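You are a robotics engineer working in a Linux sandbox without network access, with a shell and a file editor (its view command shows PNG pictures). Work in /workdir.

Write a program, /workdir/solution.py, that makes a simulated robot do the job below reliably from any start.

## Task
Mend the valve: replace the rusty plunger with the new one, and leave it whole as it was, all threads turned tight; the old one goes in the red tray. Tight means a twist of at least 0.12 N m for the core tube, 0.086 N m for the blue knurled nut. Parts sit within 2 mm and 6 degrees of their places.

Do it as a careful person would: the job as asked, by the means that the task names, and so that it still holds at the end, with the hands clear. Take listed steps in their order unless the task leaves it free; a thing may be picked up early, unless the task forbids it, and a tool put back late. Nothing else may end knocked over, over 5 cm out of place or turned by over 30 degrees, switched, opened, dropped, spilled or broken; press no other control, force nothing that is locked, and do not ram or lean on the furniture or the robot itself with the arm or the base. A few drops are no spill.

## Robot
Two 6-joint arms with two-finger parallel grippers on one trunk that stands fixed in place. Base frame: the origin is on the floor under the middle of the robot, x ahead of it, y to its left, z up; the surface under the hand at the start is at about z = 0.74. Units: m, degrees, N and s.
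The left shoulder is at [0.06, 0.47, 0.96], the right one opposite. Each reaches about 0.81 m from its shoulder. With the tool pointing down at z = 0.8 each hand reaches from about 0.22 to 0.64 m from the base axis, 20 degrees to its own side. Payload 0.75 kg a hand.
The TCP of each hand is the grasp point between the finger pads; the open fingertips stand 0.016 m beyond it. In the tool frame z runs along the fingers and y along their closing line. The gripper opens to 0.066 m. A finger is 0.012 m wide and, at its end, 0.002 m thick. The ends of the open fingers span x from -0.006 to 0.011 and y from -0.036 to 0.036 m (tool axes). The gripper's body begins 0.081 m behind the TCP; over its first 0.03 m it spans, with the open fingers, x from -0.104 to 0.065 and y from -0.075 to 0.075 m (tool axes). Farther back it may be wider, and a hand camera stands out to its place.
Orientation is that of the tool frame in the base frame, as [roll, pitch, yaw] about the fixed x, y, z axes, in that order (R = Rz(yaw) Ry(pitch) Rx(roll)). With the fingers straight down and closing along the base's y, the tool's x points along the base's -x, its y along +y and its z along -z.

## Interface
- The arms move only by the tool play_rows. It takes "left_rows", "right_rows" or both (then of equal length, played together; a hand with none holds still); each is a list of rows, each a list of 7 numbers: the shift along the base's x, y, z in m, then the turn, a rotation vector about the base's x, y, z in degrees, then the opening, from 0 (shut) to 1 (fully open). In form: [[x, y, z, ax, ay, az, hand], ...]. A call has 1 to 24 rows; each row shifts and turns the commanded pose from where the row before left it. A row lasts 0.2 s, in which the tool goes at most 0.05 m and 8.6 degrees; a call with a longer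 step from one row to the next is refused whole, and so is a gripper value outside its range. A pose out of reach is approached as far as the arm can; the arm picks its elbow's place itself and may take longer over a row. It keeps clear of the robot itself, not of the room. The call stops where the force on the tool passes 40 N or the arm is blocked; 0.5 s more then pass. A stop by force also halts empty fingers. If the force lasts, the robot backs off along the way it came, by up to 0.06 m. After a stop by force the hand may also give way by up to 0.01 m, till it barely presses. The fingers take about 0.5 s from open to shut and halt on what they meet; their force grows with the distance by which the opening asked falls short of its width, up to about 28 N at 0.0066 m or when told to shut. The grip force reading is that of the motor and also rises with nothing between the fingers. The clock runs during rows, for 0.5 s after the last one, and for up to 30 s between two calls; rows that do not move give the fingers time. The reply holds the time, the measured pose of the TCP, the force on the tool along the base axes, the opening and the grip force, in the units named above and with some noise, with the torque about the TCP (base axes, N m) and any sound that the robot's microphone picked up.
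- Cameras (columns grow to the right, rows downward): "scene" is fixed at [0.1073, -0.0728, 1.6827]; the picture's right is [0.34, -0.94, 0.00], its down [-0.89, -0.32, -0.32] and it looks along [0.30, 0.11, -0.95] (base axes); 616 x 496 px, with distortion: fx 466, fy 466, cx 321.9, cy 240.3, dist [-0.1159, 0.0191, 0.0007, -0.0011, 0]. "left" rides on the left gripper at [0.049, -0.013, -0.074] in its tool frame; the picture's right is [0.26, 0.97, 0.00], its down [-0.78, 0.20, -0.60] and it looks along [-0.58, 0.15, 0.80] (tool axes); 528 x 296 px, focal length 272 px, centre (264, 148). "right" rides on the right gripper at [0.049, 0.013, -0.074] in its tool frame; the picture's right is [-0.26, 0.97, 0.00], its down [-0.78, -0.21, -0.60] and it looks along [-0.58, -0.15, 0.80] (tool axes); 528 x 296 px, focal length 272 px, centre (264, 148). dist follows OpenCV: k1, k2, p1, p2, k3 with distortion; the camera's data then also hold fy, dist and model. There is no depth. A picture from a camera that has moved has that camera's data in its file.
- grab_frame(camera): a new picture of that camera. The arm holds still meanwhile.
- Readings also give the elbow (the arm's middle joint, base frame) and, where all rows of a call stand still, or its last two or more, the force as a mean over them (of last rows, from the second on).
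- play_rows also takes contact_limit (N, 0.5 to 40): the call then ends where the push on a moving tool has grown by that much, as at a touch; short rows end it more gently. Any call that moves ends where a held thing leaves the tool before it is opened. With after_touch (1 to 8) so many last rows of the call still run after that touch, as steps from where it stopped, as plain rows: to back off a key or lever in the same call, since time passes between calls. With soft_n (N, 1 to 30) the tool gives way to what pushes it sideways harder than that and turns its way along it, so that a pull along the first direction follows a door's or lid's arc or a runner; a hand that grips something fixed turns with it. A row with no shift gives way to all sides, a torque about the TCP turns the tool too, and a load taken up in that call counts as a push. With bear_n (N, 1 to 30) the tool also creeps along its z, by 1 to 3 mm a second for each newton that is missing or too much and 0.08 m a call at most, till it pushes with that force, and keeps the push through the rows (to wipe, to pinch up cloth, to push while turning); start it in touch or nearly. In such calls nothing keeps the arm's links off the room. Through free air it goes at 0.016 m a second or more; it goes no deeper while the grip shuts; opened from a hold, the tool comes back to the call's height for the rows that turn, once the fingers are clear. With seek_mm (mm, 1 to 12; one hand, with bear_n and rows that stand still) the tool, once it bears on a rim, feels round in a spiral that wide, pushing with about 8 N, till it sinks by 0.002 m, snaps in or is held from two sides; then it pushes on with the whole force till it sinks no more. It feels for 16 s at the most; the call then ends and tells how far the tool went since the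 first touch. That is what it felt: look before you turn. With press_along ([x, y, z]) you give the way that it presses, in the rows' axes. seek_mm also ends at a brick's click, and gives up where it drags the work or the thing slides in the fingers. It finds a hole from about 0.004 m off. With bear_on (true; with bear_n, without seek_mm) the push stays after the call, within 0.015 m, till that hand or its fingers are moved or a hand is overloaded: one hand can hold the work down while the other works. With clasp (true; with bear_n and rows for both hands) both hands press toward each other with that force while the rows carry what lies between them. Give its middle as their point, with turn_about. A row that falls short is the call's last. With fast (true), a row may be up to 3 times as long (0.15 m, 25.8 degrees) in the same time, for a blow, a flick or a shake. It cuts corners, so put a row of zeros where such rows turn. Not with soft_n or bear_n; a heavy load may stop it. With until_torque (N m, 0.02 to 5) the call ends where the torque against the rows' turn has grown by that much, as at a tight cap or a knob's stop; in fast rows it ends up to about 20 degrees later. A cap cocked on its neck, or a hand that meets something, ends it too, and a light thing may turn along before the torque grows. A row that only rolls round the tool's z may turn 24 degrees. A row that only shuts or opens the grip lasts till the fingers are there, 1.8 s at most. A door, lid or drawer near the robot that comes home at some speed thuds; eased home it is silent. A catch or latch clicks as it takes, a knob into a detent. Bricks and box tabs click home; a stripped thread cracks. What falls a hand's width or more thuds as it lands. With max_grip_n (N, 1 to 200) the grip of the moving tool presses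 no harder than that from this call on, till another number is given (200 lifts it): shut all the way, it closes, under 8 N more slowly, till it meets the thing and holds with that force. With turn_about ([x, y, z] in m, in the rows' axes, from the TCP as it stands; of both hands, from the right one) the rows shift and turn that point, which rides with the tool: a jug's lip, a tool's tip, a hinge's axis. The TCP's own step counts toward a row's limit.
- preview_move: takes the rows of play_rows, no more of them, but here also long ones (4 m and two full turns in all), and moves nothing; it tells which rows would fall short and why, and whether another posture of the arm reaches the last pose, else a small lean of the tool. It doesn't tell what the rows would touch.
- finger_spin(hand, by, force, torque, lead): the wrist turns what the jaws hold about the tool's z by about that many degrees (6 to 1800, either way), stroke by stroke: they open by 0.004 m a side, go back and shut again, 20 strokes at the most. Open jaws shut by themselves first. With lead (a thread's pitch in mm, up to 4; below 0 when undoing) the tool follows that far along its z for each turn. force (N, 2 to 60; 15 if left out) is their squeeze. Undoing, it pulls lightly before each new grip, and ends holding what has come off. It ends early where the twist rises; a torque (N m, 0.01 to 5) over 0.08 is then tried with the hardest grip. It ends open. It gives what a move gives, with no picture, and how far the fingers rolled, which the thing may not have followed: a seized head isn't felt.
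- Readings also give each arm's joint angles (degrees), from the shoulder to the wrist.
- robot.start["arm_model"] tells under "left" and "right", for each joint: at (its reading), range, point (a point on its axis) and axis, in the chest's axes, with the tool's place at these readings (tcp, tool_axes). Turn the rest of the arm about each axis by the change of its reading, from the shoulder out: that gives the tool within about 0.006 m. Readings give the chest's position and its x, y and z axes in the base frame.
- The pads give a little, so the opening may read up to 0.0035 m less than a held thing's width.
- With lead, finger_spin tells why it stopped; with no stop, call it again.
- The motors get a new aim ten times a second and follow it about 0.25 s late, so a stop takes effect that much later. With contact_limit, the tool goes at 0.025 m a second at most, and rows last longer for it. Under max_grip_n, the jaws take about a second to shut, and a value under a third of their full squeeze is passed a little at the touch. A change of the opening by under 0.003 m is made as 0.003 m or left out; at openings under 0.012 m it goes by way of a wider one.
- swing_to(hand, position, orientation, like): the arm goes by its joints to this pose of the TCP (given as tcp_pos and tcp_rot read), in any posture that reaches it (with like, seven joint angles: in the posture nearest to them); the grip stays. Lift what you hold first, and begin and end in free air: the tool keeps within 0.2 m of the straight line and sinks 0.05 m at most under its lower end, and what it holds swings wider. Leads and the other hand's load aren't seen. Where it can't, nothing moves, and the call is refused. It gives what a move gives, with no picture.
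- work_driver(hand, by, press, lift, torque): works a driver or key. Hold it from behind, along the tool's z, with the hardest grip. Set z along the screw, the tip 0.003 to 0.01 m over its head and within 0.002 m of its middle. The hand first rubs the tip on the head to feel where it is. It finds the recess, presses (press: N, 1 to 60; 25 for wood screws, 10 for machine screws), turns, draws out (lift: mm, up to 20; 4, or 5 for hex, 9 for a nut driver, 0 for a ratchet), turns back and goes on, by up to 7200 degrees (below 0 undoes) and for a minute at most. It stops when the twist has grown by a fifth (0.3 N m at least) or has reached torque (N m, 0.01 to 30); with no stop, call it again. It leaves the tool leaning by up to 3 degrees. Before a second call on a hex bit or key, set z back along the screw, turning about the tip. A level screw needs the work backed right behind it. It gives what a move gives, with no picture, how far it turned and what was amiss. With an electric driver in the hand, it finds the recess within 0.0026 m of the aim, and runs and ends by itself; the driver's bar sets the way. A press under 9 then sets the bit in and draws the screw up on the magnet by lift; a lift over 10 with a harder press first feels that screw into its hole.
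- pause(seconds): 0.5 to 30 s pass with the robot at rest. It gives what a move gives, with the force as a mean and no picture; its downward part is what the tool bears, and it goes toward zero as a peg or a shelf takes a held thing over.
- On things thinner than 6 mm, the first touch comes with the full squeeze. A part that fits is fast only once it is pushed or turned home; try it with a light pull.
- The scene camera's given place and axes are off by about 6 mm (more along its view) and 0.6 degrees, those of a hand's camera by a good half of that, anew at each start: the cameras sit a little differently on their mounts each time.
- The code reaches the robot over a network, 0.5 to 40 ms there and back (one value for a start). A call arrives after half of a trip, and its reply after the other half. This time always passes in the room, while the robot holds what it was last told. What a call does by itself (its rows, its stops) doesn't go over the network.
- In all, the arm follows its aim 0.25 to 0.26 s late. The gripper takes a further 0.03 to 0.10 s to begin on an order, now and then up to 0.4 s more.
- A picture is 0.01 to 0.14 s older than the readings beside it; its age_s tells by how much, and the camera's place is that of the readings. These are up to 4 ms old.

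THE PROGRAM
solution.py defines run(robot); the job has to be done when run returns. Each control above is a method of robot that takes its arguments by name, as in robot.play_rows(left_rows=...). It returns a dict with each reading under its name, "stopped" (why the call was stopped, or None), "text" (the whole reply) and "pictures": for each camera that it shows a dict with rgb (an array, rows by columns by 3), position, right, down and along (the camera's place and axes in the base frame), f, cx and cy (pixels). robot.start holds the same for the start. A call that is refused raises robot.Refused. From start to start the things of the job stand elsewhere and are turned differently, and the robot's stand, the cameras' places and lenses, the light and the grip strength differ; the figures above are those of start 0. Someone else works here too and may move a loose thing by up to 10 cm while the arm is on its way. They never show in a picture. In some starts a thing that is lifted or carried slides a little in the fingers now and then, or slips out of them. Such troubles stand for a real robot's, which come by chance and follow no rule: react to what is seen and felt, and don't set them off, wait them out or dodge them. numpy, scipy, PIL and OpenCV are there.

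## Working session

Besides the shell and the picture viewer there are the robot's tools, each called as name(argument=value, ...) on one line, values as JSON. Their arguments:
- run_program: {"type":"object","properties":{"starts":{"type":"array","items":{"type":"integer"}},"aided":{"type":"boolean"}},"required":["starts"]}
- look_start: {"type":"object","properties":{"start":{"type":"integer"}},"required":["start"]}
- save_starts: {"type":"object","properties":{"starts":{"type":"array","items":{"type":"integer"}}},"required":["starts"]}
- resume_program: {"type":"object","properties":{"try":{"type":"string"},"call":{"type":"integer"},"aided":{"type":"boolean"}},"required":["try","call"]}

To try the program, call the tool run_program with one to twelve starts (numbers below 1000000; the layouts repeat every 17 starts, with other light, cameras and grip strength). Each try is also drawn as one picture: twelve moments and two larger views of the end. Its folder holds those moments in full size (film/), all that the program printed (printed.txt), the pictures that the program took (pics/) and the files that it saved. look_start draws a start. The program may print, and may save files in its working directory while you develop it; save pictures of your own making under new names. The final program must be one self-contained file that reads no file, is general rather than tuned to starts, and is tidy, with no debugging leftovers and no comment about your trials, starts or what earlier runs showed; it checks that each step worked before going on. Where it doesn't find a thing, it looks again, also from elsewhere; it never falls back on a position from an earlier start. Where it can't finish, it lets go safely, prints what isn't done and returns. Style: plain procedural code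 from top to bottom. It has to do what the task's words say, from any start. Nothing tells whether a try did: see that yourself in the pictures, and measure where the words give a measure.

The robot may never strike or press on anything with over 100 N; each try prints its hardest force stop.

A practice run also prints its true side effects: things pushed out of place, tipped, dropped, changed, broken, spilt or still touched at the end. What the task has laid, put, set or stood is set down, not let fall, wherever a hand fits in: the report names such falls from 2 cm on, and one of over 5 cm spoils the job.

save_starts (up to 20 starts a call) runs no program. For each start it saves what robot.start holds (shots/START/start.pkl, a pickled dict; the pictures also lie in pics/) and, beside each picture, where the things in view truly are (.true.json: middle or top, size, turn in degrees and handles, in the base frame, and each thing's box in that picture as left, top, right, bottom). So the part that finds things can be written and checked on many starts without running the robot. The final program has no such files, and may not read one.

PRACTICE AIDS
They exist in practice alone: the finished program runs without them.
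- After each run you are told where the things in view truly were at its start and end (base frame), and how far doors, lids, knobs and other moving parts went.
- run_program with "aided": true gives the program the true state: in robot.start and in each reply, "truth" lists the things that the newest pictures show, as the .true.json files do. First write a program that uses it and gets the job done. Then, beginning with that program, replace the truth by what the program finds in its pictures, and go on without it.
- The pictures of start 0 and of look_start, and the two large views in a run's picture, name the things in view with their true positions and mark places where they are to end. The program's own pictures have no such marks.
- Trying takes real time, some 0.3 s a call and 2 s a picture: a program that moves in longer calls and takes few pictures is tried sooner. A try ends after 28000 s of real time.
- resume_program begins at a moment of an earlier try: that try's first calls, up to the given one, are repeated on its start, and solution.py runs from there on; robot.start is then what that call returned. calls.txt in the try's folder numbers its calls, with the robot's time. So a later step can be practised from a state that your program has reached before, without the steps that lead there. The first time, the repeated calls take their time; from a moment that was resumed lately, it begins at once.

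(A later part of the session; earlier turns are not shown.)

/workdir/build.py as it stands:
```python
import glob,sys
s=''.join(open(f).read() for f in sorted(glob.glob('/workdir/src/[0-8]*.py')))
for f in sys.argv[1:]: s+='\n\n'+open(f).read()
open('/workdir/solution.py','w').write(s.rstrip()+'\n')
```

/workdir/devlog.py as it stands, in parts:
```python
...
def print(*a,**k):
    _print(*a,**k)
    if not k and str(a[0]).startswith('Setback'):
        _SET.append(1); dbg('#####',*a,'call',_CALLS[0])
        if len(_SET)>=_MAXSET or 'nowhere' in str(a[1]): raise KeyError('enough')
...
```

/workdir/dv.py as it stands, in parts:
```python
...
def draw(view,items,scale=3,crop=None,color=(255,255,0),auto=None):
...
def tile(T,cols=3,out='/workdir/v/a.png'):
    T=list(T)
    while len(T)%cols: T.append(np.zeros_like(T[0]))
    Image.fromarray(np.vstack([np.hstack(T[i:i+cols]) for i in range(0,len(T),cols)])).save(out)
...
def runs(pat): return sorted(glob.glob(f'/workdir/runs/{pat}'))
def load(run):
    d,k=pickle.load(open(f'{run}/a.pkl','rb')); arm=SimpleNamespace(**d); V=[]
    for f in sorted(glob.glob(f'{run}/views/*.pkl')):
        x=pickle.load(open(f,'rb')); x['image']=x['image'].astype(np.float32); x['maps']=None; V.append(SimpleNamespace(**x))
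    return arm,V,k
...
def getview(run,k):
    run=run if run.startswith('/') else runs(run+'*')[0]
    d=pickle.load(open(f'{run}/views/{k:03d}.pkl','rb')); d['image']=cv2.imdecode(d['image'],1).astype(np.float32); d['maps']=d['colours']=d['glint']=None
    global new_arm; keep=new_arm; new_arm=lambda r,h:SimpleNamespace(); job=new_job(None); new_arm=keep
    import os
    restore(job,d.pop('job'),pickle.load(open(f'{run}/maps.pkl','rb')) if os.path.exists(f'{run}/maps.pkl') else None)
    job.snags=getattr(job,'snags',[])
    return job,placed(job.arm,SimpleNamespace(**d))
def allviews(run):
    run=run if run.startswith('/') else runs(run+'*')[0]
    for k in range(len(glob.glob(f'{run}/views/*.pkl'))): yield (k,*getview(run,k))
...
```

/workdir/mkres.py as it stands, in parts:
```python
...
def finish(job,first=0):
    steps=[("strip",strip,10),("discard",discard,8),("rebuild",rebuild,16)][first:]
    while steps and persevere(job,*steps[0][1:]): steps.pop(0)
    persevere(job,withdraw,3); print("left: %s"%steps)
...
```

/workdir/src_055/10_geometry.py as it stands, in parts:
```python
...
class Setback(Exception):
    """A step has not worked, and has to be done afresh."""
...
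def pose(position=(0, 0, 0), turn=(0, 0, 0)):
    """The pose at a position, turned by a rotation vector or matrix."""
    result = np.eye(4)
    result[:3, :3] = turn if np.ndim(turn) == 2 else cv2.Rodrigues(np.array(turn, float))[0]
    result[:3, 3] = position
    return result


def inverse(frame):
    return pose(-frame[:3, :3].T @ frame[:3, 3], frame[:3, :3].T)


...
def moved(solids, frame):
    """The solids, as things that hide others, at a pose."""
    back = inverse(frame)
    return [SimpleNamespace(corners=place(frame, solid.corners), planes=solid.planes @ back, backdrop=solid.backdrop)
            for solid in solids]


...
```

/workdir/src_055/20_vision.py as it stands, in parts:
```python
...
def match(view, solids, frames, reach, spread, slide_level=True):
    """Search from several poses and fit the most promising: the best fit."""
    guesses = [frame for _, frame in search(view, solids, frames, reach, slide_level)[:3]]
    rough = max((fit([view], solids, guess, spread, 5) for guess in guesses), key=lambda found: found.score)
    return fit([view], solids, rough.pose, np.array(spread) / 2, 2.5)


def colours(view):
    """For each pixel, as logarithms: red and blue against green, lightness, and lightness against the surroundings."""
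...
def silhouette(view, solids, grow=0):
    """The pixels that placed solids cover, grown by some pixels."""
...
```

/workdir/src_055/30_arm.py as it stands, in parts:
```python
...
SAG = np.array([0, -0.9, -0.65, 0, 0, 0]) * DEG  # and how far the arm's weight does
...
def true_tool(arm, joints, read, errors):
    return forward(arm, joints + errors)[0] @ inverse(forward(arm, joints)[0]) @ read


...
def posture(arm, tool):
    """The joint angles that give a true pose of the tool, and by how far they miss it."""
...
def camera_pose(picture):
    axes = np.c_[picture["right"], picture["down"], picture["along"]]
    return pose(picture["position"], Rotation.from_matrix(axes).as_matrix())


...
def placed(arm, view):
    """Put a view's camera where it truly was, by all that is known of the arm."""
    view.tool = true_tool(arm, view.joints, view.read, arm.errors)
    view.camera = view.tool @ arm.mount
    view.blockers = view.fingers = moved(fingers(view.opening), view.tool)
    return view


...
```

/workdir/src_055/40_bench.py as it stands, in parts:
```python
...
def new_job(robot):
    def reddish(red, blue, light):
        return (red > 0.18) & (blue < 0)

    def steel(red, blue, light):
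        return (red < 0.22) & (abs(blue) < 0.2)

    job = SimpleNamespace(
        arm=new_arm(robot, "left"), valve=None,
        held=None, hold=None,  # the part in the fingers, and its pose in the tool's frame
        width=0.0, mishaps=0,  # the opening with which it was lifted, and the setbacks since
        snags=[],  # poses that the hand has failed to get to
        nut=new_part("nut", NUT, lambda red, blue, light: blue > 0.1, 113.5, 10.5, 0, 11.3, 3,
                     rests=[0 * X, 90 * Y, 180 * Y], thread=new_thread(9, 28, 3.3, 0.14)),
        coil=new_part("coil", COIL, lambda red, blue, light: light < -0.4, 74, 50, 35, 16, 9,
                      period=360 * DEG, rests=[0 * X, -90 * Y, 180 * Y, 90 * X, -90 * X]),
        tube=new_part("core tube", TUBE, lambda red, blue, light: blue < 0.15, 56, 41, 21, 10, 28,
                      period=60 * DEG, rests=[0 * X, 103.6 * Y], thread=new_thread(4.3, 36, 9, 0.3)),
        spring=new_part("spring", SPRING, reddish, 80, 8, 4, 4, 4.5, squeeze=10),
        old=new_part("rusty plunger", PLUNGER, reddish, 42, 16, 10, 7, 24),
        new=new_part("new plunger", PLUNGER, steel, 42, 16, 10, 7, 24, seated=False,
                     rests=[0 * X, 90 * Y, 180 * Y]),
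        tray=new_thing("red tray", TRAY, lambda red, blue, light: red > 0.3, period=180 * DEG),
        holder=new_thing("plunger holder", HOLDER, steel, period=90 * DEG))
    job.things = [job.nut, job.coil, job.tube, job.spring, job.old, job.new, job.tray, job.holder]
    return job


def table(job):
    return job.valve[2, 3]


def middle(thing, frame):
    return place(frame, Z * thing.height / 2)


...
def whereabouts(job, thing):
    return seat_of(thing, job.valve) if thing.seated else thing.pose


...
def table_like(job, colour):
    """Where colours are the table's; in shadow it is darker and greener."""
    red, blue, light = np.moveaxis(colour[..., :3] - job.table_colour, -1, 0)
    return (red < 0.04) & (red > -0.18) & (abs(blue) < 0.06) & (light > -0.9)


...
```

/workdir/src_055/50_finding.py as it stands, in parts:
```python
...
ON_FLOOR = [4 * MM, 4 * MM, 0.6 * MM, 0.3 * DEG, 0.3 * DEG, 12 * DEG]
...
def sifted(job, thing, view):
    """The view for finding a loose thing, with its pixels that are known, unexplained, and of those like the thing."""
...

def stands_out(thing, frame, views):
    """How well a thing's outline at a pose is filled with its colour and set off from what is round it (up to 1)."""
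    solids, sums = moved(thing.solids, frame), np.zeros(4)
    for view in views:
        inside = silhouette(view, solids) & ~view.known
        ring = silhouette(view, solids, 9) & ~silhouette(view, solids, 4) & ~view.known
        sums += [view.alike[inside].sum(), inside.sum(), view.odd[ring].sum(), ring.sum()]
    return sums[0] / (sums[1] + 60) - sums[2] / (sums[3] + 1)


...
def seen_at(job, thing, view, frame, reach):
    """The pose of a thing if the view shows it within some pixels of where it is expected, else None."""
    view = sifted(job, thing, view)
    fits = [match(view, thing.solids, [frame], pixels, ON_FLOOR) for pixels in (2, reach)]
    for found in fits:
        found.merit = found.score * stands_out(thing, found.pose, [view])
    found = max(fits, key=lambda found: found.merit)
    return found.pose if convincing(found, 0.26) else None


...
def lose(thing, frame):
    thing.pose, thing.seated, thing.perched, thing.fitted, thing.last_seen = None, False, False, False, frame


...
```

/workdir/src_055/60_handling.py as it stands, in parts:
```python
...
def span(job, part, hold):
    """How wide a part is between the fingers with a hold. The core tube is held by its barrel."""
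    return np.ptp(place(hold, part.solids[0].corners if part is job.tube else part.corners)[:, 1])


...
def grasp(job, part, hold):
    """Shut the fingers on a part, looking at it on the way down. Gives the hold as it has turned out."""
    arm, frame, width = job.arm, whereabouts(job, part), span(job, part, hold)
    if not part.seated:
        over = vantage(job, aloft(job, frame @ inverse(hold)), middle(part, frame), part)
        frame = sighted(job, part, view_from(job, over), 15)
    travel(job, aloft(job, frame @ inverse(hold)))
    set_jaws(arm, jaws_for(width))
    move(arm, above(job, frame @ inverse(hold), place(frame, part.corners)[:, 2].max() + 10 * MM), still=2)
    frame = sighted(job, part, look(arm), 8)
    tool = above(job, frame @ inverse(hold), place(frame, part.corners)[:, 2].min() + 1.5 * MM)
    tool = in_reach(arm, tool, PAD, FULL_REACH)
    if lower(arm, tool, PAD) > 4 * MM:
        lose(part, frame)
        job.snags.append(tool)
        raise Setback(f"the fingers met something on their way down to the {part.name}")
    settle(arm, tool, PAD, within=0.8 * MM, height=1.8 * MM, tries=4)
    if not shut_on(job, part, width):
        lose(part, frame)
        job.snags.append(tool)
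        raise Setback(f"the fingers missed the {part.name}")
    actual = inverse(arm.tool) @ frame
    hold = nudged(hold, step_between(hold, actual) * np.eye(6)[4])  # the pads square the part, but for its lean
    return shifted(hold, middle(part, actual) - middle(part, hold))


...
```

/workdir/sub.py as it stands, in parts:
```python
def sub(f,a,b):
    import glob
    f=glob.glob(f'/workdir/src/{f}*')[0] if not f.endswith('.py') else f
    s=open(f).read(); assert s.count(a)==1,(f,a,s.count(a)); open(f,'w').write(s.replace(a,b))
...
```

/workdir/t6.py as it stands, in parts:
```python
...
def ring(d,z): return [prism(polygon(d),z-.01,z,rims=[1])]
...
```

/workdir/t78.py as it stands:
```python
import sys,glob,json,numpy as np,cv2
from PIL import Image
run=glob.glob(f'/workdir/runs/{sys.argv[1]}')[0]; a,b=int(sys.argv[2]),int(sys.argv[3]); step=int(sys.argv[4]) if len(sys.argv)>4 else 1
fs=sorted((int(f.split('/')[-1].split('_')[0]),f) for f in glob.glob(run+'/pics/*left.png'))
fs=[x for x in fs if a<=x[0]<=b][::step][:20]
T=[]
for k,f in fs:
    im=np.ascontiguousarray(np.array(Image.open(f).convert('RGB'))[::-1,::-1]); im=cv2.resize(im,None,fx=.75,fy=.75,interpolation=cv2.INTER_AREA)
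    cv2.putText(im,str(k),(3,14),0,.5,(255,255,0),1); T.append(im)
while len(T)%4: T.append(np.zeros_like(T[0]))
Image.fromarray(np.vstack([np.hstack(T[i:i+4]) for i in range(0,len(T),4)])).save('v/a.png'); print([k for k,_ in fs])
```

```bash
cd /workdir; cat runs/055_start308/pics/579_left.json; echo; cat > t79.py <<'E'
from dv import *
import json
def picview(job,run,k,opening):
    f=f'/workdir/runs/{run}/pics/{k:03d}_left'; p=json.load(open(f+'.json')); arm=job.arm
    read=camera_pose(p)@inverse(arm.given_mount); arm.tool=true_tool(arm,arm.joints,arm.read,arm.errors)
    joints=posture(arm,read)[0]
    return placed(arm,SimpleNamespace(image=np.array(Image.open(f+'.png').convert('RGB')).astype(np.float32),focal=p['f'],maps=None,colours=None,glint=None,centre=np.array([p['cx'],p['cy']])-.5,joints=joints,read=read,opening=opening))
if __name__=='__main__':
    ks=[k for k,j,v in allviews('056_start308') if 'grasp' in v.stack and 'rebuild' in v.stack and j.new.seated and not j.spring.seated]
    job,v=getview('056_start308',ks[0]); th=job.spring; T=[]
    for k,op in((574,.066),(579,.024),(613,.066),(618,.024)):
        v=picview(job,'055_start308',k,op); v=sifted(job,th,v); fr=pose([.214,.121,table(job)])
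        for px in (2,8,25):
            f=match(v,th.solids,[fr],px,ON_FLOOR); so=moved(th.solids,f.pose)
            inside=silhouette(v,so)&~v.known; ring=silhouette(v,so,9)&~silhouette(v,so,4)&~v.known
            print(k,px,'score %.2f stands %.2f'%(f.score,stands_out(th,f.pose,[v])),v.alike[inside].sum(),inside.sum(),v.odd[ring].sum(),ring.sum(),f.pose[:3,3]*1e3)
        T.append(draw(v,[(th.solids,f.pose)],4,auto=(360,300)))
        w=SimpleNamespace(**vars(v)); w.image=np.dstack([v.alike*255,v.odd*255,v.known*255]).astype(np.float32); T.append(draw(w,[(th.solids,f.pose)],4,auto=(360,300)))
    tile(T,4)
E
python t79.py
```

```text
{"position": [0.217, 0.1103, 0.8686], "right": [0.1843, 0.9724, 0.143], "down": [0.971, -0.2026, 0.1266], "along": [0.1521, 0.1156, -0.9816], "f": 271.7, "cx": 264.0, "cy": 148.0, "age_s": 0.044}
574 2 score 0.80 stands 0.35 127 273 19 630 [217.19 117.36 739.52]
574 8 score 0.80 stands 0.35 127 272 19 630 [217.17 117.37 739.52]
574 25 score 0.80 stands 0.35 127 272 19 630 [217.17 117.37 739.52]
579 2 score 0.71 stands -0.02 394 730 357 693 [217.28 117.54 739.52]
579 8 score 0.72 stands -0.02 395 735 355 691 [217.27 117.56 739.51]
579 25 score 0.72 stands -0.02 395 735 355 691 [217.27 117.56 739.51]
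613 2 score 0.70 stands 0.31 120 276 30 630 [217.25 117.26 739.52]
613 8 score 0.70 stands 0.31 120 272 30 630 [217.27 117.27 739.53]
613 25 score 0.70 stands 0.31 120 272 30 630 [217.27 117.27 739.53]
618 2 score 0.73 stands -0.04 401 729 395 724 [217.3  117.28 739.38]
618 8 score 0.74 stands -0.04 401 728 395 724 [217.3  117.26 739.38]
618 25 score 0.74 stands -0.04 401 728 395 724 [217.3  117.26 739.38]
```

View /workdir/v/a.png

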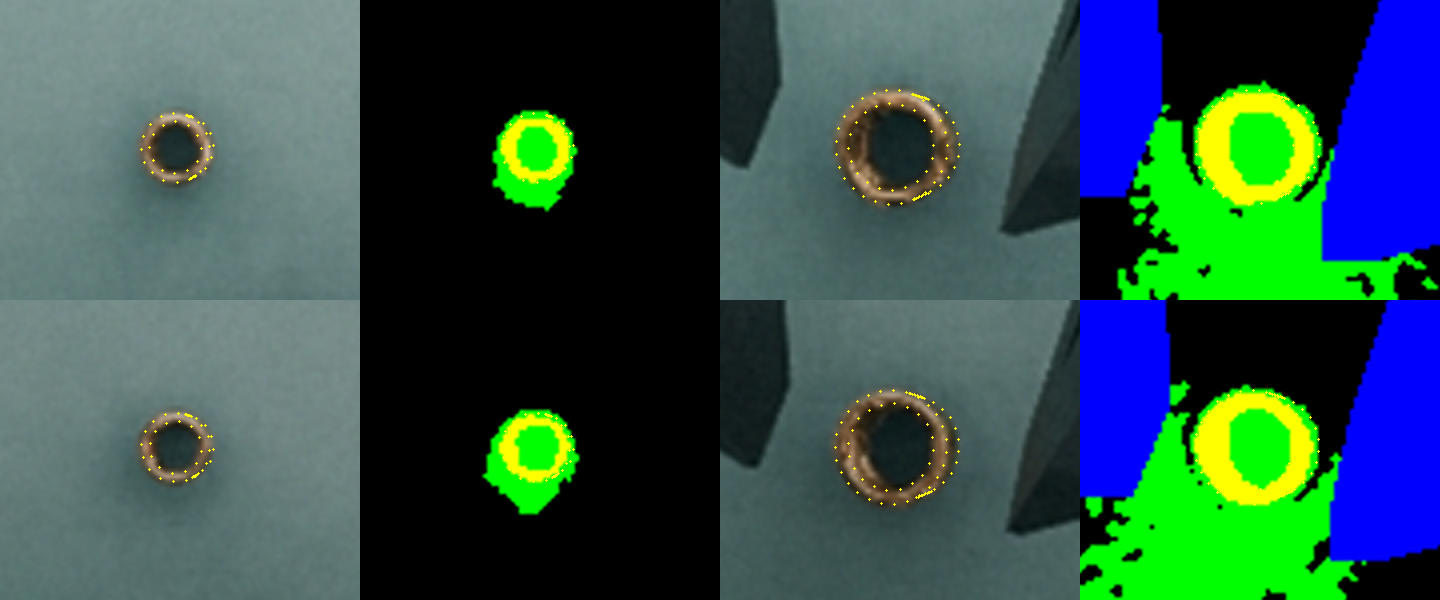

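```bash
cd /workdir; ls runs/055_start300/pics | grep png | cut -d_ -f1 | sort -n | tr '\n' ' '; python t78.py 055_start300 715 900
```

```text
000 000 000 003 007 010 014 019 025 030 034 040 044 047 050 053 057 064 069 074 090 101 111 119 131 140 153 175 197 204 209 245 265 288 296 308 322 356 375 383 388 407 425 432 455 474 481 487 501 503 534 537 542 555 557 582 586 591 609 611 679 699 738 780 798 802 807 815 818 821 824 829 833 838 842 848 864 867 870 873 878 883 888 893 899 917 920 923 926 931 935 941 946 951 965 968 971 975 980 984 989 993 998 1018 1040 1045 1049 1053 1058 1063 1078 1080 1121 1125 1128 1134 1148 1150 1167 1183 1199 1213 1237 1257 1309 1331 1334 [738, 780, 798, 802, 807, 815, 818, 821, 824, 829, 833, 838, 842, 848, 864, 867, 870, 873, 878, 883]
```

View /workdir/v/a.png

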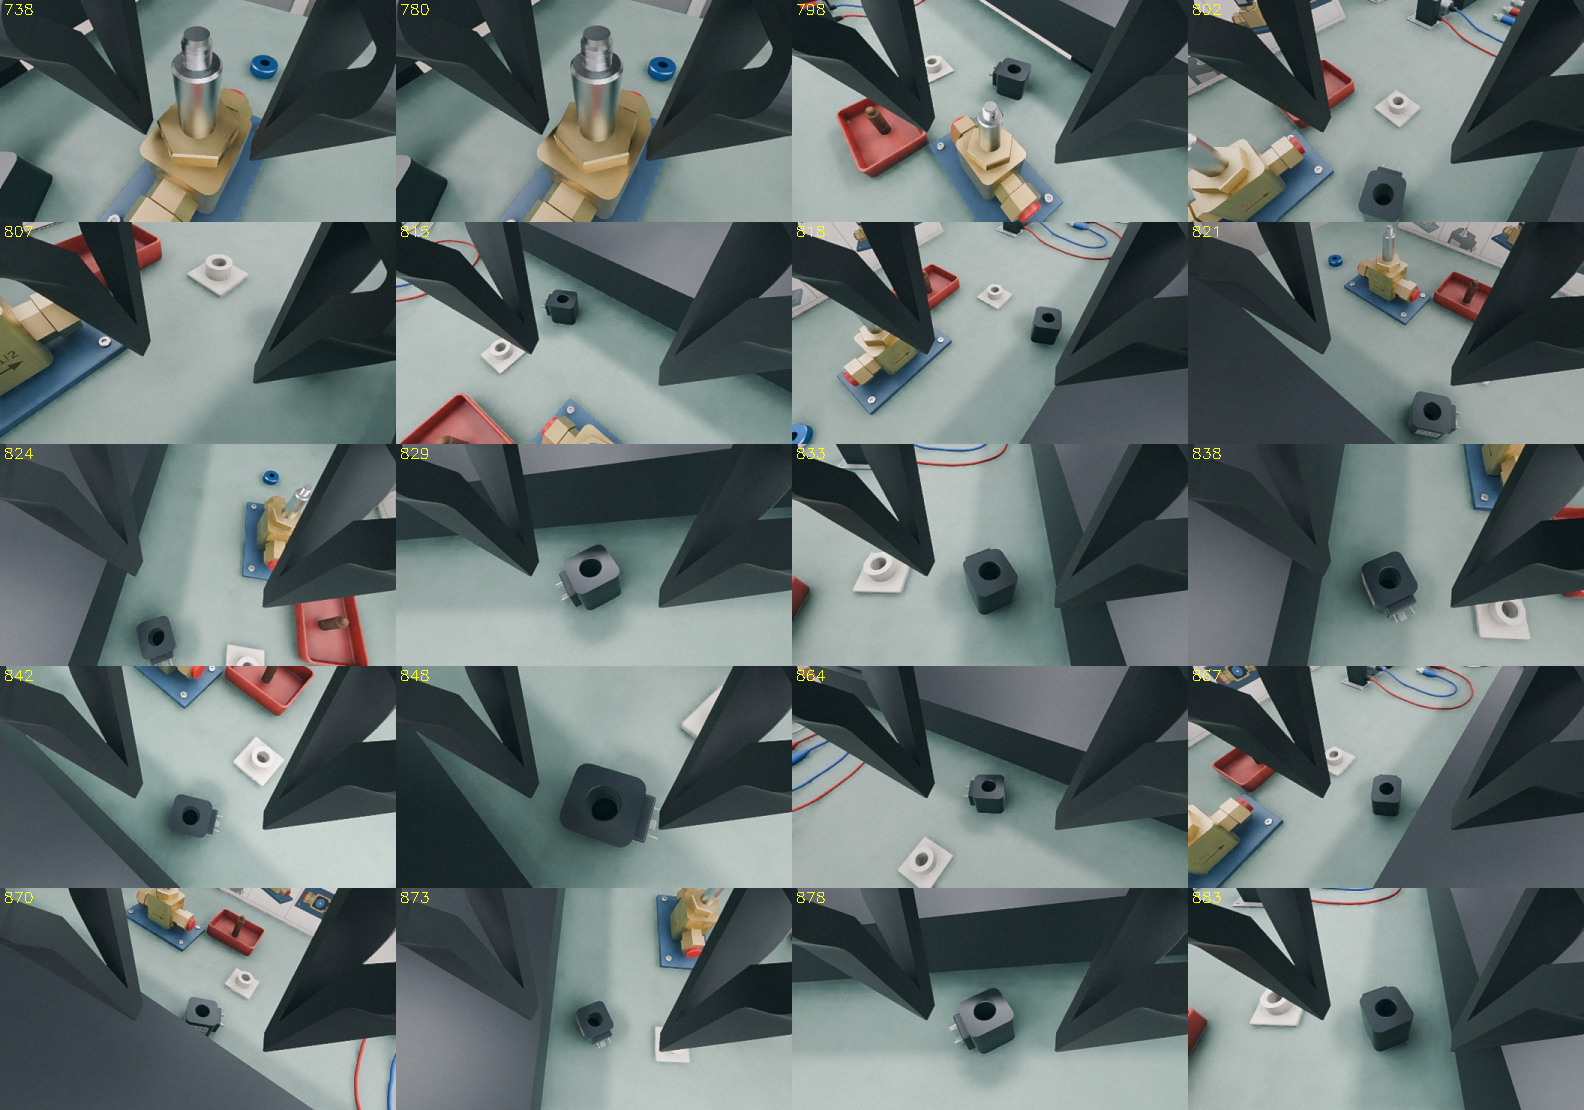

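```bash
cd /workdir; python t78.py 055_start300 888 1080
```

```text
[888, 893, 899, 917, 920, 923, 926, 931, 935, 941, 946, 951, 965, 968, 971, 975, 980, 984, 989, 993]
```

View /workdir/v/a.png

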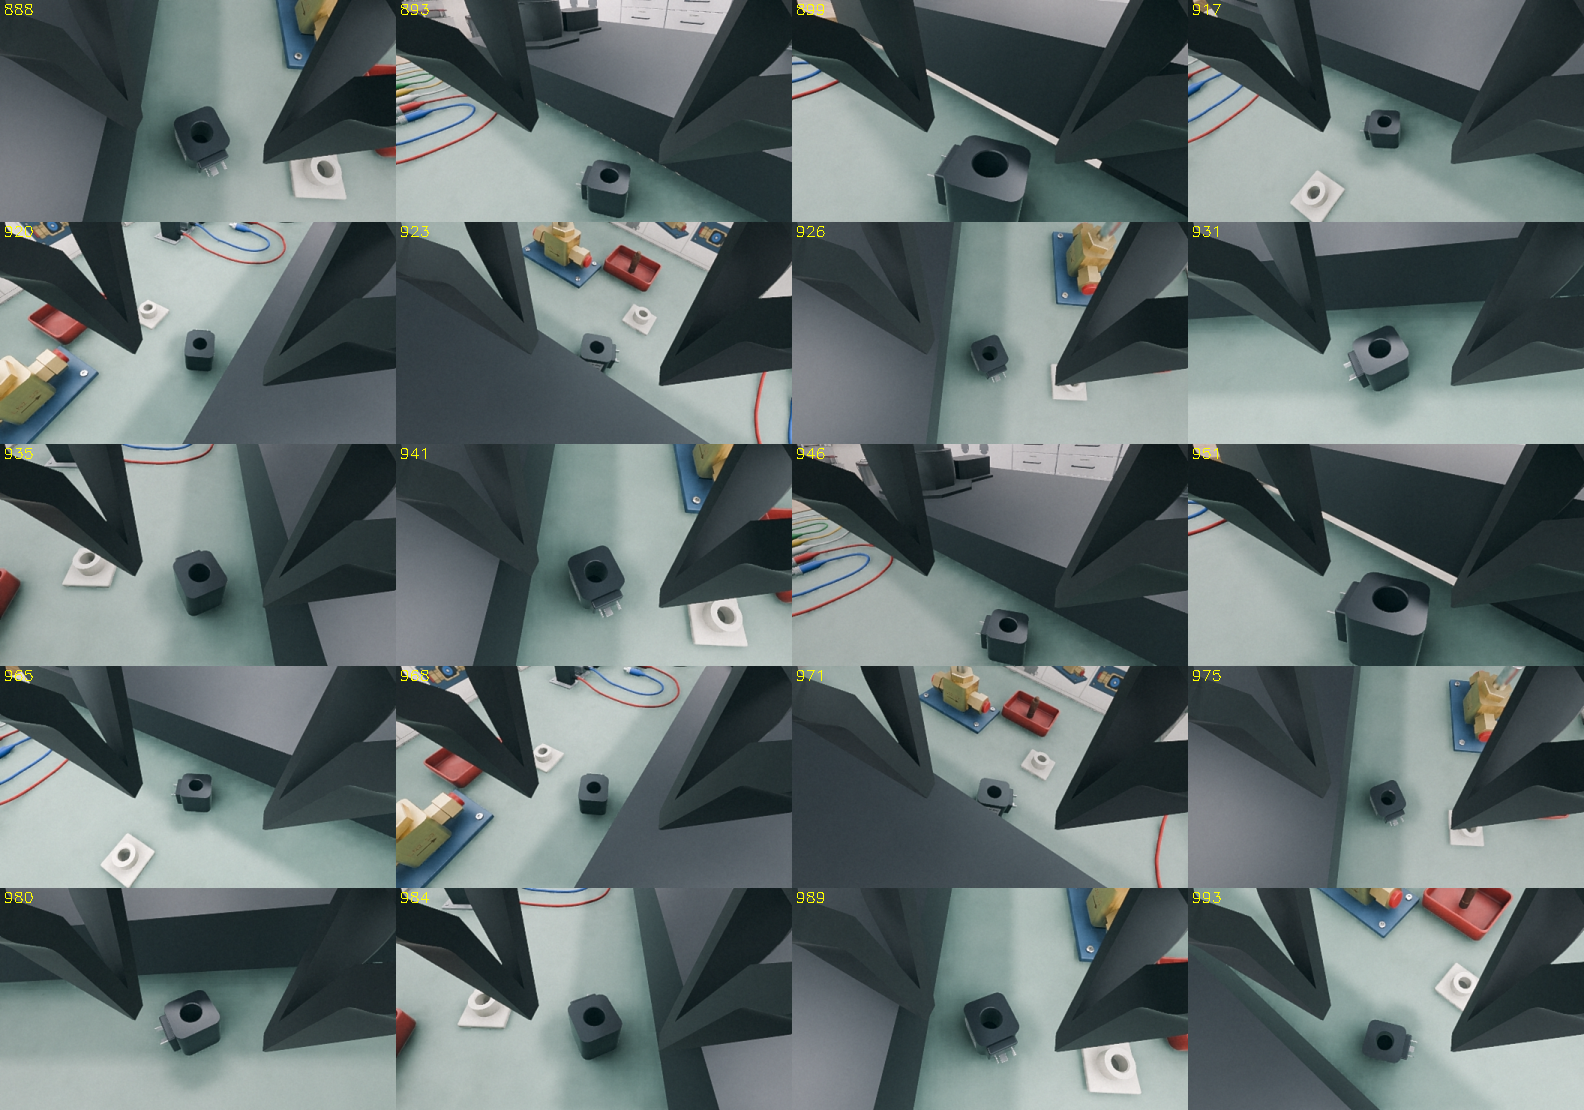

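```bash
cd /workdir; python - <<'E'
import glob
for run in ('055_start300','055_start308'):
    ks=sorted(int(f.split('/')[-1].split('_')[0]) for f in glob.glob(f'runs/{run}/pics/*left.png'))[1:]
    cs=[l.split()[0] for l in open(f'runs/{run}/calls.txt') if 'grab' in l]
    print(len(ks),len(cs),[(k,c) for k,c in zip(ks,cs) if (790<k<870 if '300' in run else 490<k<600)])
E
grep -n "look \|> refit\|> grasp" runs/056_start300/dev.txt | grep -A4 "refit coil"; grep -n "look \|> refit\|> grasp" runs/056_start308/dev.txt | grep -A4 "refit spring"; ls b1.py v/*.py; cat b1.py
```

```text
124 124 [(798, '747'), (802, '751'), (807, '756'), (815, '764'), (818, '767'), (821, '770'), (824, '773'), (829, '777'), (833, '781'), (838, '786'), (842, '790'), (848, '796'), (864, '811'), (867, '814')]
194 194 [(506, '462'), (508, '464'), (533, '488'), (536, '491'), (541, '496'), (547, '501'), (550, '504'), (553, '507'), (555, '509'), (560, '514'), (564, '518'), (568, '522'), (574, '527'), (579, '532'), (585, '538'), (588, '541'), (591, '544'), (594, '547')]
1025:  > refit coil call 764
1029:        > grasp coil <[ 3.6  0.  25. ] z[   0    0 -100] y180> call 764
1033:          look 62 call 768
1039:          look 63 call 773
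1065:      look 64 call 792
706:  > refit spring call 517
710:        > grasp spring <[ 3.6  0.  20.5] z[   0    0 -100] y45> call 517
713:          look 51 call 520
719:          look 52 call 525
740:      look 53 call 539
b1.py
v/res.py
def body(job):
    def show(s): print(s,[(n,t.get('centre'),t.get('tilt')) for n,t in _TRUTH.items() if n in('plunger spring','core tube')])
    old=job.tube.pose
    take(job,job.tube,plain_hold(job,job.tube,free_spots(job)[:2])[1])
    look(job.arm); show('lifted')
    move(job.arm,shifted(job.arm.tool,Z*0.03)); look(job.arm); show('higher')
    view_from(job,in_reach(job.arm,pointing(job.valve[:3,3]+[-.08,.1,.2],0,70*DEG)))
    job.arm.robot.grab_frame(camera='scene'); note(job.arm,job.arm.robot.pause(seconds=1)); show('leaned')
    park(job); examine(job,job.spring,old[:3,3]); show('end'); print(job.spring.pose)
```

```bash
cd /workdir; ls runs | cut -d_ -f1 | sort | uniq -c | tail -14; du -sh runs; df -h . | tail -1; cat > t80.py <<'E'
from dv import *
import re,os
from multiprocessing import Pool
TN={'nut':'blue knurled nut','coil':'black coil','core tube':'core tube','spring':'plunger spring','rusty plunger':'rusty plunger','new plunger':'new plunger','red tray':'red tray'}
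def one(run):
    out=[]; name=None; k=None
    for l in open(run+'/dev.txt'):
        m=re.match(r' *> (grasp|refit|take|unscrew|fetch) (nut|coil|core tube|spring|rusty plunger|new plunger)',l)
        if m: name=m.group(2)
        m=re.match(r' *look (\d+)',l)
        if m: k=int(m.group(1))
        m=re.match(r' *= convincing fit ([\d.]+) m([-\d.]+) n\d+ .* 0.26 -> (\w+)',l)
        if m:
            try: job,v=getview(run,k)
            except Exception as e: continue
            th=job.tray if job.held is not None else next(t for t in job.things if t.name==name)
            if th.pose is None: continue
            v=sifted(job,th,v); r=[]
            for px in (2,15 if v.opening>.06 else 8):
                f=match(v,th.solids,[th.pose],px,ON_FLOOR); so=moved(th.solids,f.pose)
                inside=silhouette(v,so)&~v.known; ring=silhouette(v,so,9)&~silhouette(v,so,4)&~v.known
                r.append((f.score,v.alike[inside].sum()/(inside.sum()+60),v.odd[ring].sum()/(ring.sum()+1),v.alike[ring].sum()/(ring.sum()+1),middle(th,f.pose)))
            s,fill,odd,al,c=max(r,key=lambda r:r[0]*(r[1]-r[2]))
            t=v.truth.get(TN[th.name]); d=np.linalg.norm((np.array(t['centre'])-c)[:2])*1e3 if t and 'centre' in t else -1
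            out.append((run.split('/')[-1],k,th.name,m.group(3),s,fill,odd,al,d))
    return out
if __name__=='__main__':
    R=[r for r in runs('05[0-46]*')+runs('04[5679]*') if os.path.exists(r+'/dev.txt') and os.path.exists(r+'/maps.pkl')]
    print(len(R)); A=sum(Pool(2).map(one,R,1),[]); pickle.dump(A,open('t80.pkl','wb')); print(len(A))
E
OMP_NUM_THREADS=1 timeout 570 python t80.py
```

```text
      1 042
      1 043
      2 044
     12 045
     12 046
      1 047
     12 048
     12 049
      1 050
     12 051
     12 053
     12 054
     12 055
      2 056
7.4G	runs
/dev/vda        252G   10G   72G  13% /
74
670
```

```bash
cd /workdir; python - <<'E'
import pickle,numpy as np
A=pickle.load(open('t80.pkl','rb'))
f=lambda a:'%s %d %s %s score %.2f fill %.2f odd %.2f alike %.2f d %.0f merit %.2f'%(*a,a[4]*(a[5]-a[6]))
print('rejected'); [print(f(a)) for a in A if a[3]=='False']
print('weakest accepted'); [print(f(a)) for a in sorted([a for a in A if a[3]=='True'],key=lambda a:a[4]*(a[5]-a[6]))[:25]]
print('lowest score'); [print(f(a)) for a in sorted([a for a in A if a[3]=='True'],key=lambda a:a[4])[:10]]
print('far accepted'); [print(f(a)) for a in sorted([a for a in A if a[3]=='True'],key=lambda a:-a[8])[:8]]
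E
```

```text
rejected
051_start94 91 nut False score 0.01 fill 0.00 odd 0.00 alike 0.00 d 73 merit 0.00
051_start95 54 core tube False score 0.04 fill 0.00 odd 0.00 alike 0.00 d 59 merit 0.00
053_start123 53 spring False score 0.05 fill 0.00 odd 0.00 alike 0.00 d 67 merit 0.00
053_start125 49 spring False score 0.06 fill 0.00 odd 0.00 alike 0.00 d 104 merit 0.00
053_start126 60 core tube False score 0.07 fill 0.00 odd 0.00 alike 0.00 d 59 merit 0.00
054_start131 48 rusty plunger False score 0.18 fill 0.70 odd 0.40 alike 0.35 d 7 merit 0.06
054_start131 61 new plunger False score 0.10 fill 0.02 odd 0.01 alike 0.01 d 97 merit 0.00
054_start134 55 spring False score 0.02 fill 0.00 odd 0.00 alike 0.00 d 52 merit 0.00
054_start141 60 new plunger False score 0.57 fill 0.62 odd 0.53 alike 0.53 d 9 merit 0.05
weakest accepted
051_start107 65 new plunger True score 0.45 fill 0.63 odd 0.36 alike 0.36 d 12 merit 0.12
054_start135 71 new plunger True score 0.53 fill 0.69 odd 0.43 alike 0.43 d 3 merit 0.14
054_start132 67 new plunger True score 0.59 fill 0.25 odd 0.00 alike 0.00 d 9 merit 0.14
053_start123 47 new plunger True score 0.33 fill 0.49 odd 0.00 alike 0.00 d 3 merit 0.16
054_start136 51 new plunger True score 0.48 fill 0.35 odd 0.00 alike 0.00 d 13 merit 0.17
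053_start119 43 new plunger True score 0.40 fill 0.42 odd 0.00 alike 0.00 d 13 merit 0.17
054_start139 55 new plunger True score 0.42 fill 0.44 odd 0.02 alike 0.02 d 14 merit 0.18
053_start123 46 new plunger True score 0.36 fill 0.51 odd 0.00 alike 0.00 d 3 merit 0.18
054_start131 90 new plunger True score 0.40 fill 0.47 odd 0.00 alike 0.00 d 5 merit 0.19
053_start122 45 new plunger True score 0.42 fill 0.49 odd 0.03 alike 0.03 d 14 merit 0.19
054_start129 49 new plunger True score 0.36 fill 0.54 odd 0.00 alike 0.00 d 5 merit 0.19
054_start129 50 new plunger True score 0.37 fill 0.53 odd 0.00 alike 0.00 d 5 merit 0.19
054_start131 70 new plunger True score 0.35 fill 0.74 odd 0.17 alike 0.17 d 5 merit 0.20
051_start109 60 new plunger True score 0.62 fill 0.42 odd 0.09 alike 0.09 d 6 merit 0.21
054_start131 91 new plunger True score 0.43 fill 0.47 odd 0.00 alike 0.00 d 5 merit 0.21
054_start131 72 new plunger True score 0.39 fill 0.70 odd 0.16 alike 0.16 d 5 merit 0.21
051_start94 66 spring True score 0.42 fill 0.50 odd 0.00 alike 0.00 d 11 merit 0.21
054_start131 77 new plunger True score 0.46 fill 0.68 odd 0.22 alike 0.22 d 5 merit 0.21
051_start109 59 new plunger True score 0.55 fill 0.43 odd 0.04 alike 0.04 d 6 merit 0.21
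053_start122 46 new plunger True score 0.47 fill 0.48 odd 0.03 alike 0.03 d 14 merit 0.21
053_start127 45 new plunger True score 0.38 fill 0.57 odd 0.00 alike 0.00 d 4 merit 0.22
054_start136 52 new plunger True score 0.58 fill 0.37 odd 0.00 alike 0.00 d 13 merit 0.22
051_start109 62 new plunger True score 0.49 fill 0.46 odd 0.00 alike 0.00 d 5 merit 0.23
054_start130 68 new plunger True score 0.65 fill 0.35 odd 0.00 alike 0.00 d 14 merit 0.23
053_start119 50 new plunger True score 0.43 fill 0.54 odd 0.00 alike 0.00 d 14 merit 0.23
lowest score
053_start123 47 new plunger True score 0.33 fill 0.49 odd 0.00 alike 0.00 d 3 merit 0.16
054_start131 70 new plunger True score 0.35 fill 0.74 odd 0.17 alike 0.17 d 5 merit 0.20
053_start123 46 new plunger True score 0.36 fill 0.51 odd 0.00 alike 0.00 d 3 merit 0.18
054_start129 49 new plunger True score 0.36 fill 0.54 odd 0.00 alike 0.00 d 5 merit 0.19
054_start129 50 new plunger True score 0.37 fill 0.53 odd 0.00 alike 0.00 d 5 merit 0.19
054_start130 42 red tray True score 0.38 fill 0.97 odd 0.00 alike 0.00 d 16 merit 0.36
051_start111 88 core tube True score 0.38 fill 0.74 odd 0.02 alike 0.02 d 11 merit 0.27
053_start127 45 new plunger True score 0.38 fill 0.57 odd 0.00 alike 0.00 d 4 merit 0.22
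054_start131 72 new plunger True score 0.39 fill 0.70 odd 0.16 alike 0.16 d 5 merit 0.21
053_start119 43 new plunger True score 0.40 fill 0.42 odd 0.00 alike 0.00 d 13 merit 0.17
far accepted
051_start94 57 rusty plunger True score 0.71 fill 0.41 odd 0.00 alike 0.00 d 21 merit 0.29
054_start145 50 rusty plunger True score 0.75 fill 0.56 odd 0.00 alike 0.00 d 20 merit 0.42
053_start128 63 red tray True score 0.63 fill 0.95 odd 0.00 alike 0.00 d 20 merit 0.60
053_start128 76 rusty plunger True score 0.77 fill 0.67 odd 0.00 alike 0.00 d 20 merit 0.51
051_start94 56 red tray True score 0.51 fill 0.81 odd 0.04 alike 0.00 d 20 merit 0.39
053_start128 75 red tray True score 0.65 fill 0.97 odd 0.00 alike 0.00 d 20 merit 0.63
054_start145 49 red tray True score 0.54 fill 0.87 odd 0.00 alike 0.00 d 19 merit 0.47
051_start94 64 spring True score 0.41 fill 0.94 odd 0.00 alike 0.52 d 18 merit 0.39
```

```bash
cd /workdir; cat > t81.py <<'E'
from t79 import *
ks=[k for k in range(48,56)]
job,v=getview('056_start308',51); th=job.spring; T=[]
for k,op in((579,.024),(618,.024),(574,.066),(560,.066),(564,.066),(568,.066)):
    v=picview(job,'055_start308',k,op); v=sifted(job,th,v)
    c=colours(v); r,b,l=np.moveaxis(c[...,:3]-job.table_colour,2,0)
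    T.append(draw(v,[],1)); w=SimpleNamespace(**vars(v)); w.image=np.dstack([((r>=.04)|(r<=-.18))*255,(abs(b)>=.06)*255,(l<=-.9)*160+(abs(c[...,3])>=.11)*95]).astype(np.float32); T.append(draw(w,[],1))
    if k==579:
        for row in range(10,140,15): print(row,r[row,265].round(2),b[row,265].round(2),l[row,265].round(2),c[row,265,3].round(2))
print(job.table_colour)
tile(T,2)
E
python t81.py
```

```text
10 -0.25 0.02 -0.73 0.01
25 -0.21 0.01 -0.52 0.04
40 -0.2 0.0 -0.44 0.01
55 -0.19 0.01 -0.42 -0.01
70 -0.19 0.0 -0.41 0.0
85 -0.22 -0.01 -0.5 -0.02
100 -0.17 -0.06 -1.21 -0.59
115 -0.36 -0.02 -1.38 -0.91
130 -0.14 -0.0 -0.17 -0.0
[-0.11 -0.02  5.08]
```

View /workdir/v/a.png

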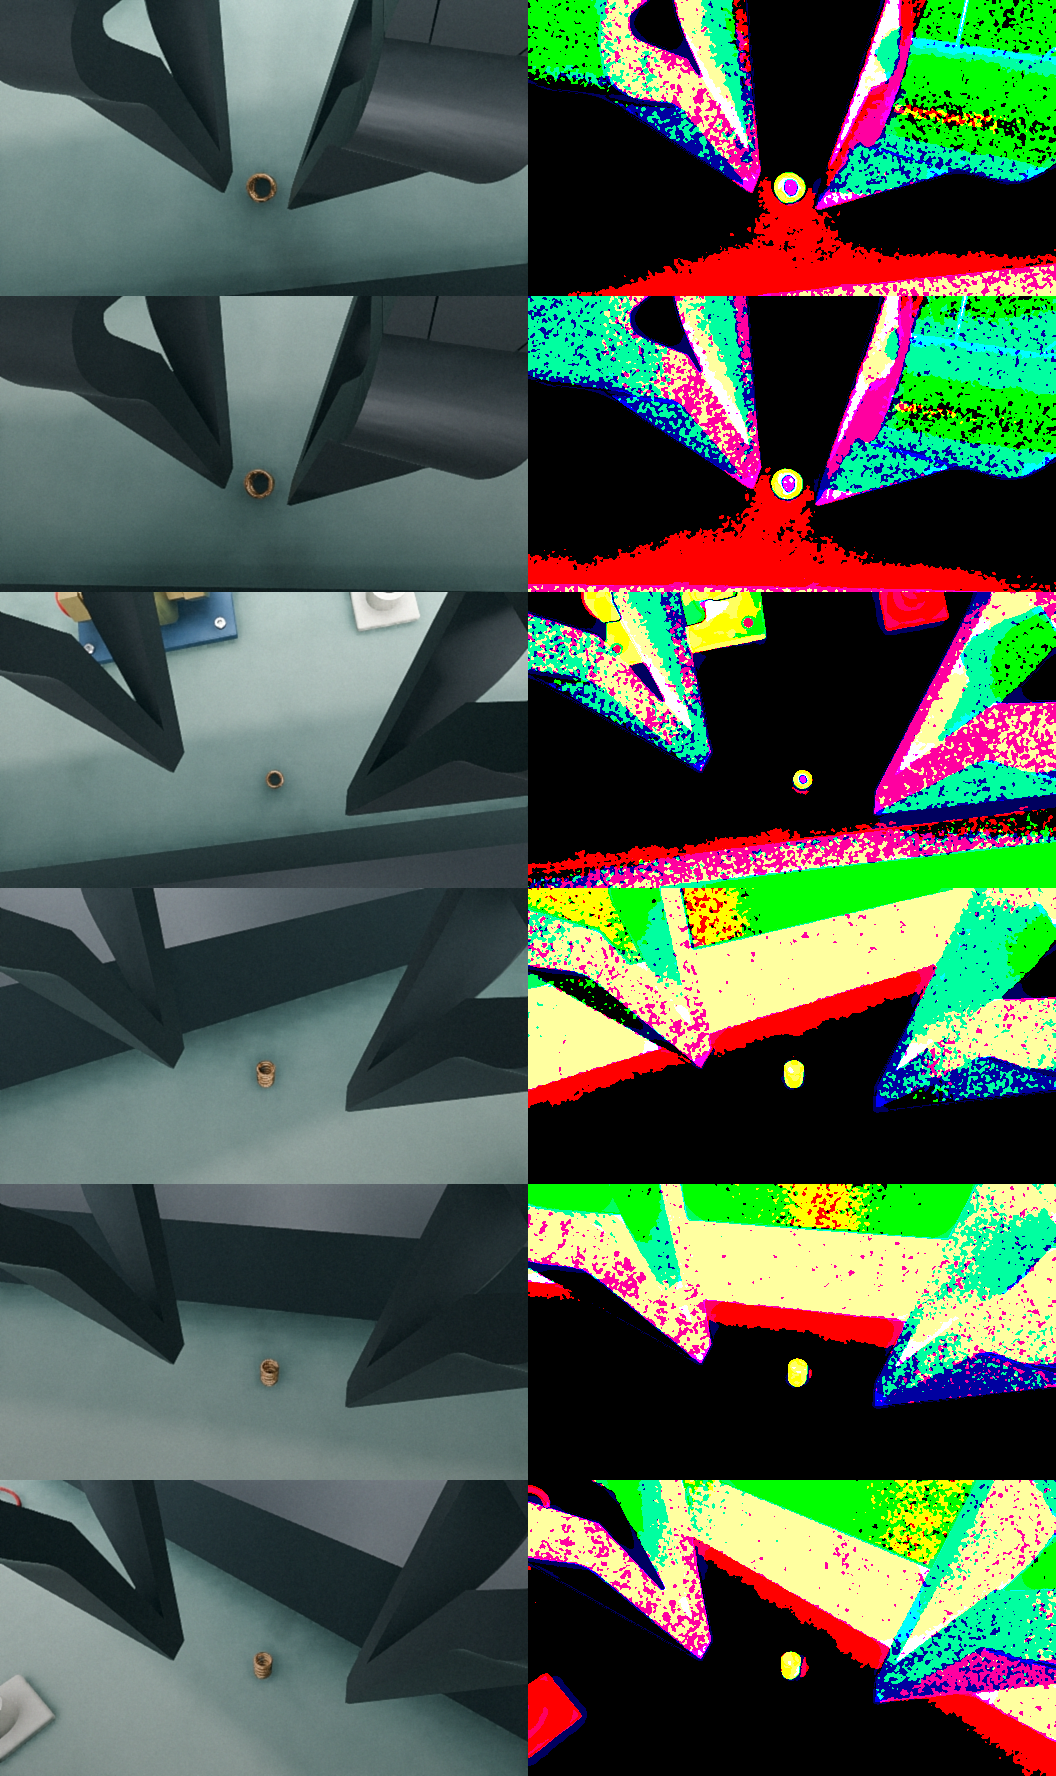

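```bash
cd /workdir; cat sub.py; python - <<'E'
from sub import *
sub('40','(red > -0.18)','(red > -0.3)')
sub('50','''def stands_out(thing, frame, views):
    """How well a thing's outline at a pose is filled with its colour and set off from what is round it (up to 1)."""''','''def stands_out(thing, frame, views, strictness=1.0):
    """How well a thing's outline at a pose is filled with its colour and set off from what is round it (up to 1)."""''')
sub('50','return sums[0] / (sums[1] + 60) - sums[2] / (sums[3] + 1)','return sums[0] / (sums[1] + 60) - strictness * sums[2] / (sums[3] + 1)')
sub('50','''    for found in fits:
        found.merit = found.score * stands_out(thing, found.pose, [view])''','''    for found in fits:  # from close by, the hand's shadow lies round it
        found.merit = found.score * stands_out(thing, found.pose, [view], 0.4)''')
sub('60','''    arm, frame, width = job.arm, whereabouts(job, part), span(job, part, hold)
    if not part.seated:''','''    arm, frame, width = job.arm, whereabouts(job, part), span(job, part, hold)
    job.snags.append(frame @ inverse(hold))  # until it has worked
    if not part.seated:''')
sub('60','''        lose(part, frame)
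        job.snags.append(tool)
        raise Setback(f"the fingers met''','''        lose(part, frame)
        raise Setback(f"the fingers met''')
sub('60','''        lose(part, frame)
        job.snags.append(tool)
        raise Setback(f"the fingers missed the {part.name}")
''','''        lose(part, frame)
        raise Setback(f"the fingers missed the {part.name}")
    job.snags.pop()
''')
sub('40','poses that the hand has failed to get to','poses at which the hand has failed')
E
cat > b2.py <<'E'
def body(job):
    job.arm.aim=job.arm.joints+SAG; job.arm.grip=1.0
    lose(job.coil,job.coil.pose); finish(job,2)
E
python mkres.py 056_start300 62 b2.py
```

```text
def sub(f,a,b):
    import glob
    f=glob.glob(f'/workdir/src/{f}*')[0] if not f.endswith('.py') else f
    s=open(f).read(); assert s.count(a)==1,(f,a,s.count(a)); open(f,'w').write(s.replace(a,b))
def cut(f,a,b,new):
    import glob
    f=glob.glob(f'/workdir/src/{f}*')[0]; s=open(f).read(); i=s.index(a); j=s.index(b,i) if b else len(s); open(f,'w').write(s[:i]+new+s[j:])
056_start300 768 ['rebuild', 'refit', 'fetch', 'take', 'grasp']
```

resume_program(try="055_start300", call=764, aided=true)

```text
start 300: the program ran to its end; ended at 1760 s after 299 calls; force stops 0; side effects: valve coil is still touched; picture: runs/057_start300/film.png
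truly, at the start (base frame, m): new plunger middle [0.456, 0.086, 0.763], turned -62.0 degrees; black coil middle [0.375, 0.051, 0.834], turned -90.0 degrees; core tube middle [0.375, 0.055, 0.83], turned -90.0 degrees; blue knurled nut middle [0.375, 0.055, 0.86], turned -90.0 degrees; reject tray top [0.449, -0.067, 0.744], turned 91.0 degrees; plunger holder middle [0.345, -0.135, 0.75], turned -90.0 degrees; red tray middle [0.449, -0.067, 0.752], turned 91.0 degrees; valve leaflet middle [0.678, -0.028, 0.873], turned -88.0 degrees; red lead middle [0.283, -0.411, 0.745]; blue lead middle [0.313, -0.423, 0.746]
truly, at the end (base frame, m): black coil middle [0.23, -0.104, 0.76], turned -65.0 degrees; core tube middle [0.375, 0.055, 0.83], turned 14.0 degrees; blue knurled nut middle [0.377, 0.191, 0.747], turned -176.0 degrees; rusty plunger middle [0.448, -0.068, 0.767], turned -120.0 degrees; reject tray top [0.449, -0.067, 0.744], turned 91.0 degrees; plunger holder middle [0.345, -0.135, 0.75], turned -90.0 degrees; red tray middle [0.449, -0.067, 0.752], turned 91.0 degrees; red lead middle [0.283, -0.411, 0.745]; blue lead middle [0.313, -0.423, 0.746]; blue plug middle [0.336, -0.473, 0.747], turned -90.0 degrees; red plug middle [0.336, -0.519, 0.747], turned -90.0 degrees; valve leaflet middle [0.678, -0.028, 0.873], turned -88.0 degrees
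Setback: the fingers missed the coil
Setback: the fingers missed the coil
Setback: the fingers missed the coil
Setback: the fingers missed the coil
Setback: the fingers missed the coil
Setback: the fingers missed the coil
```

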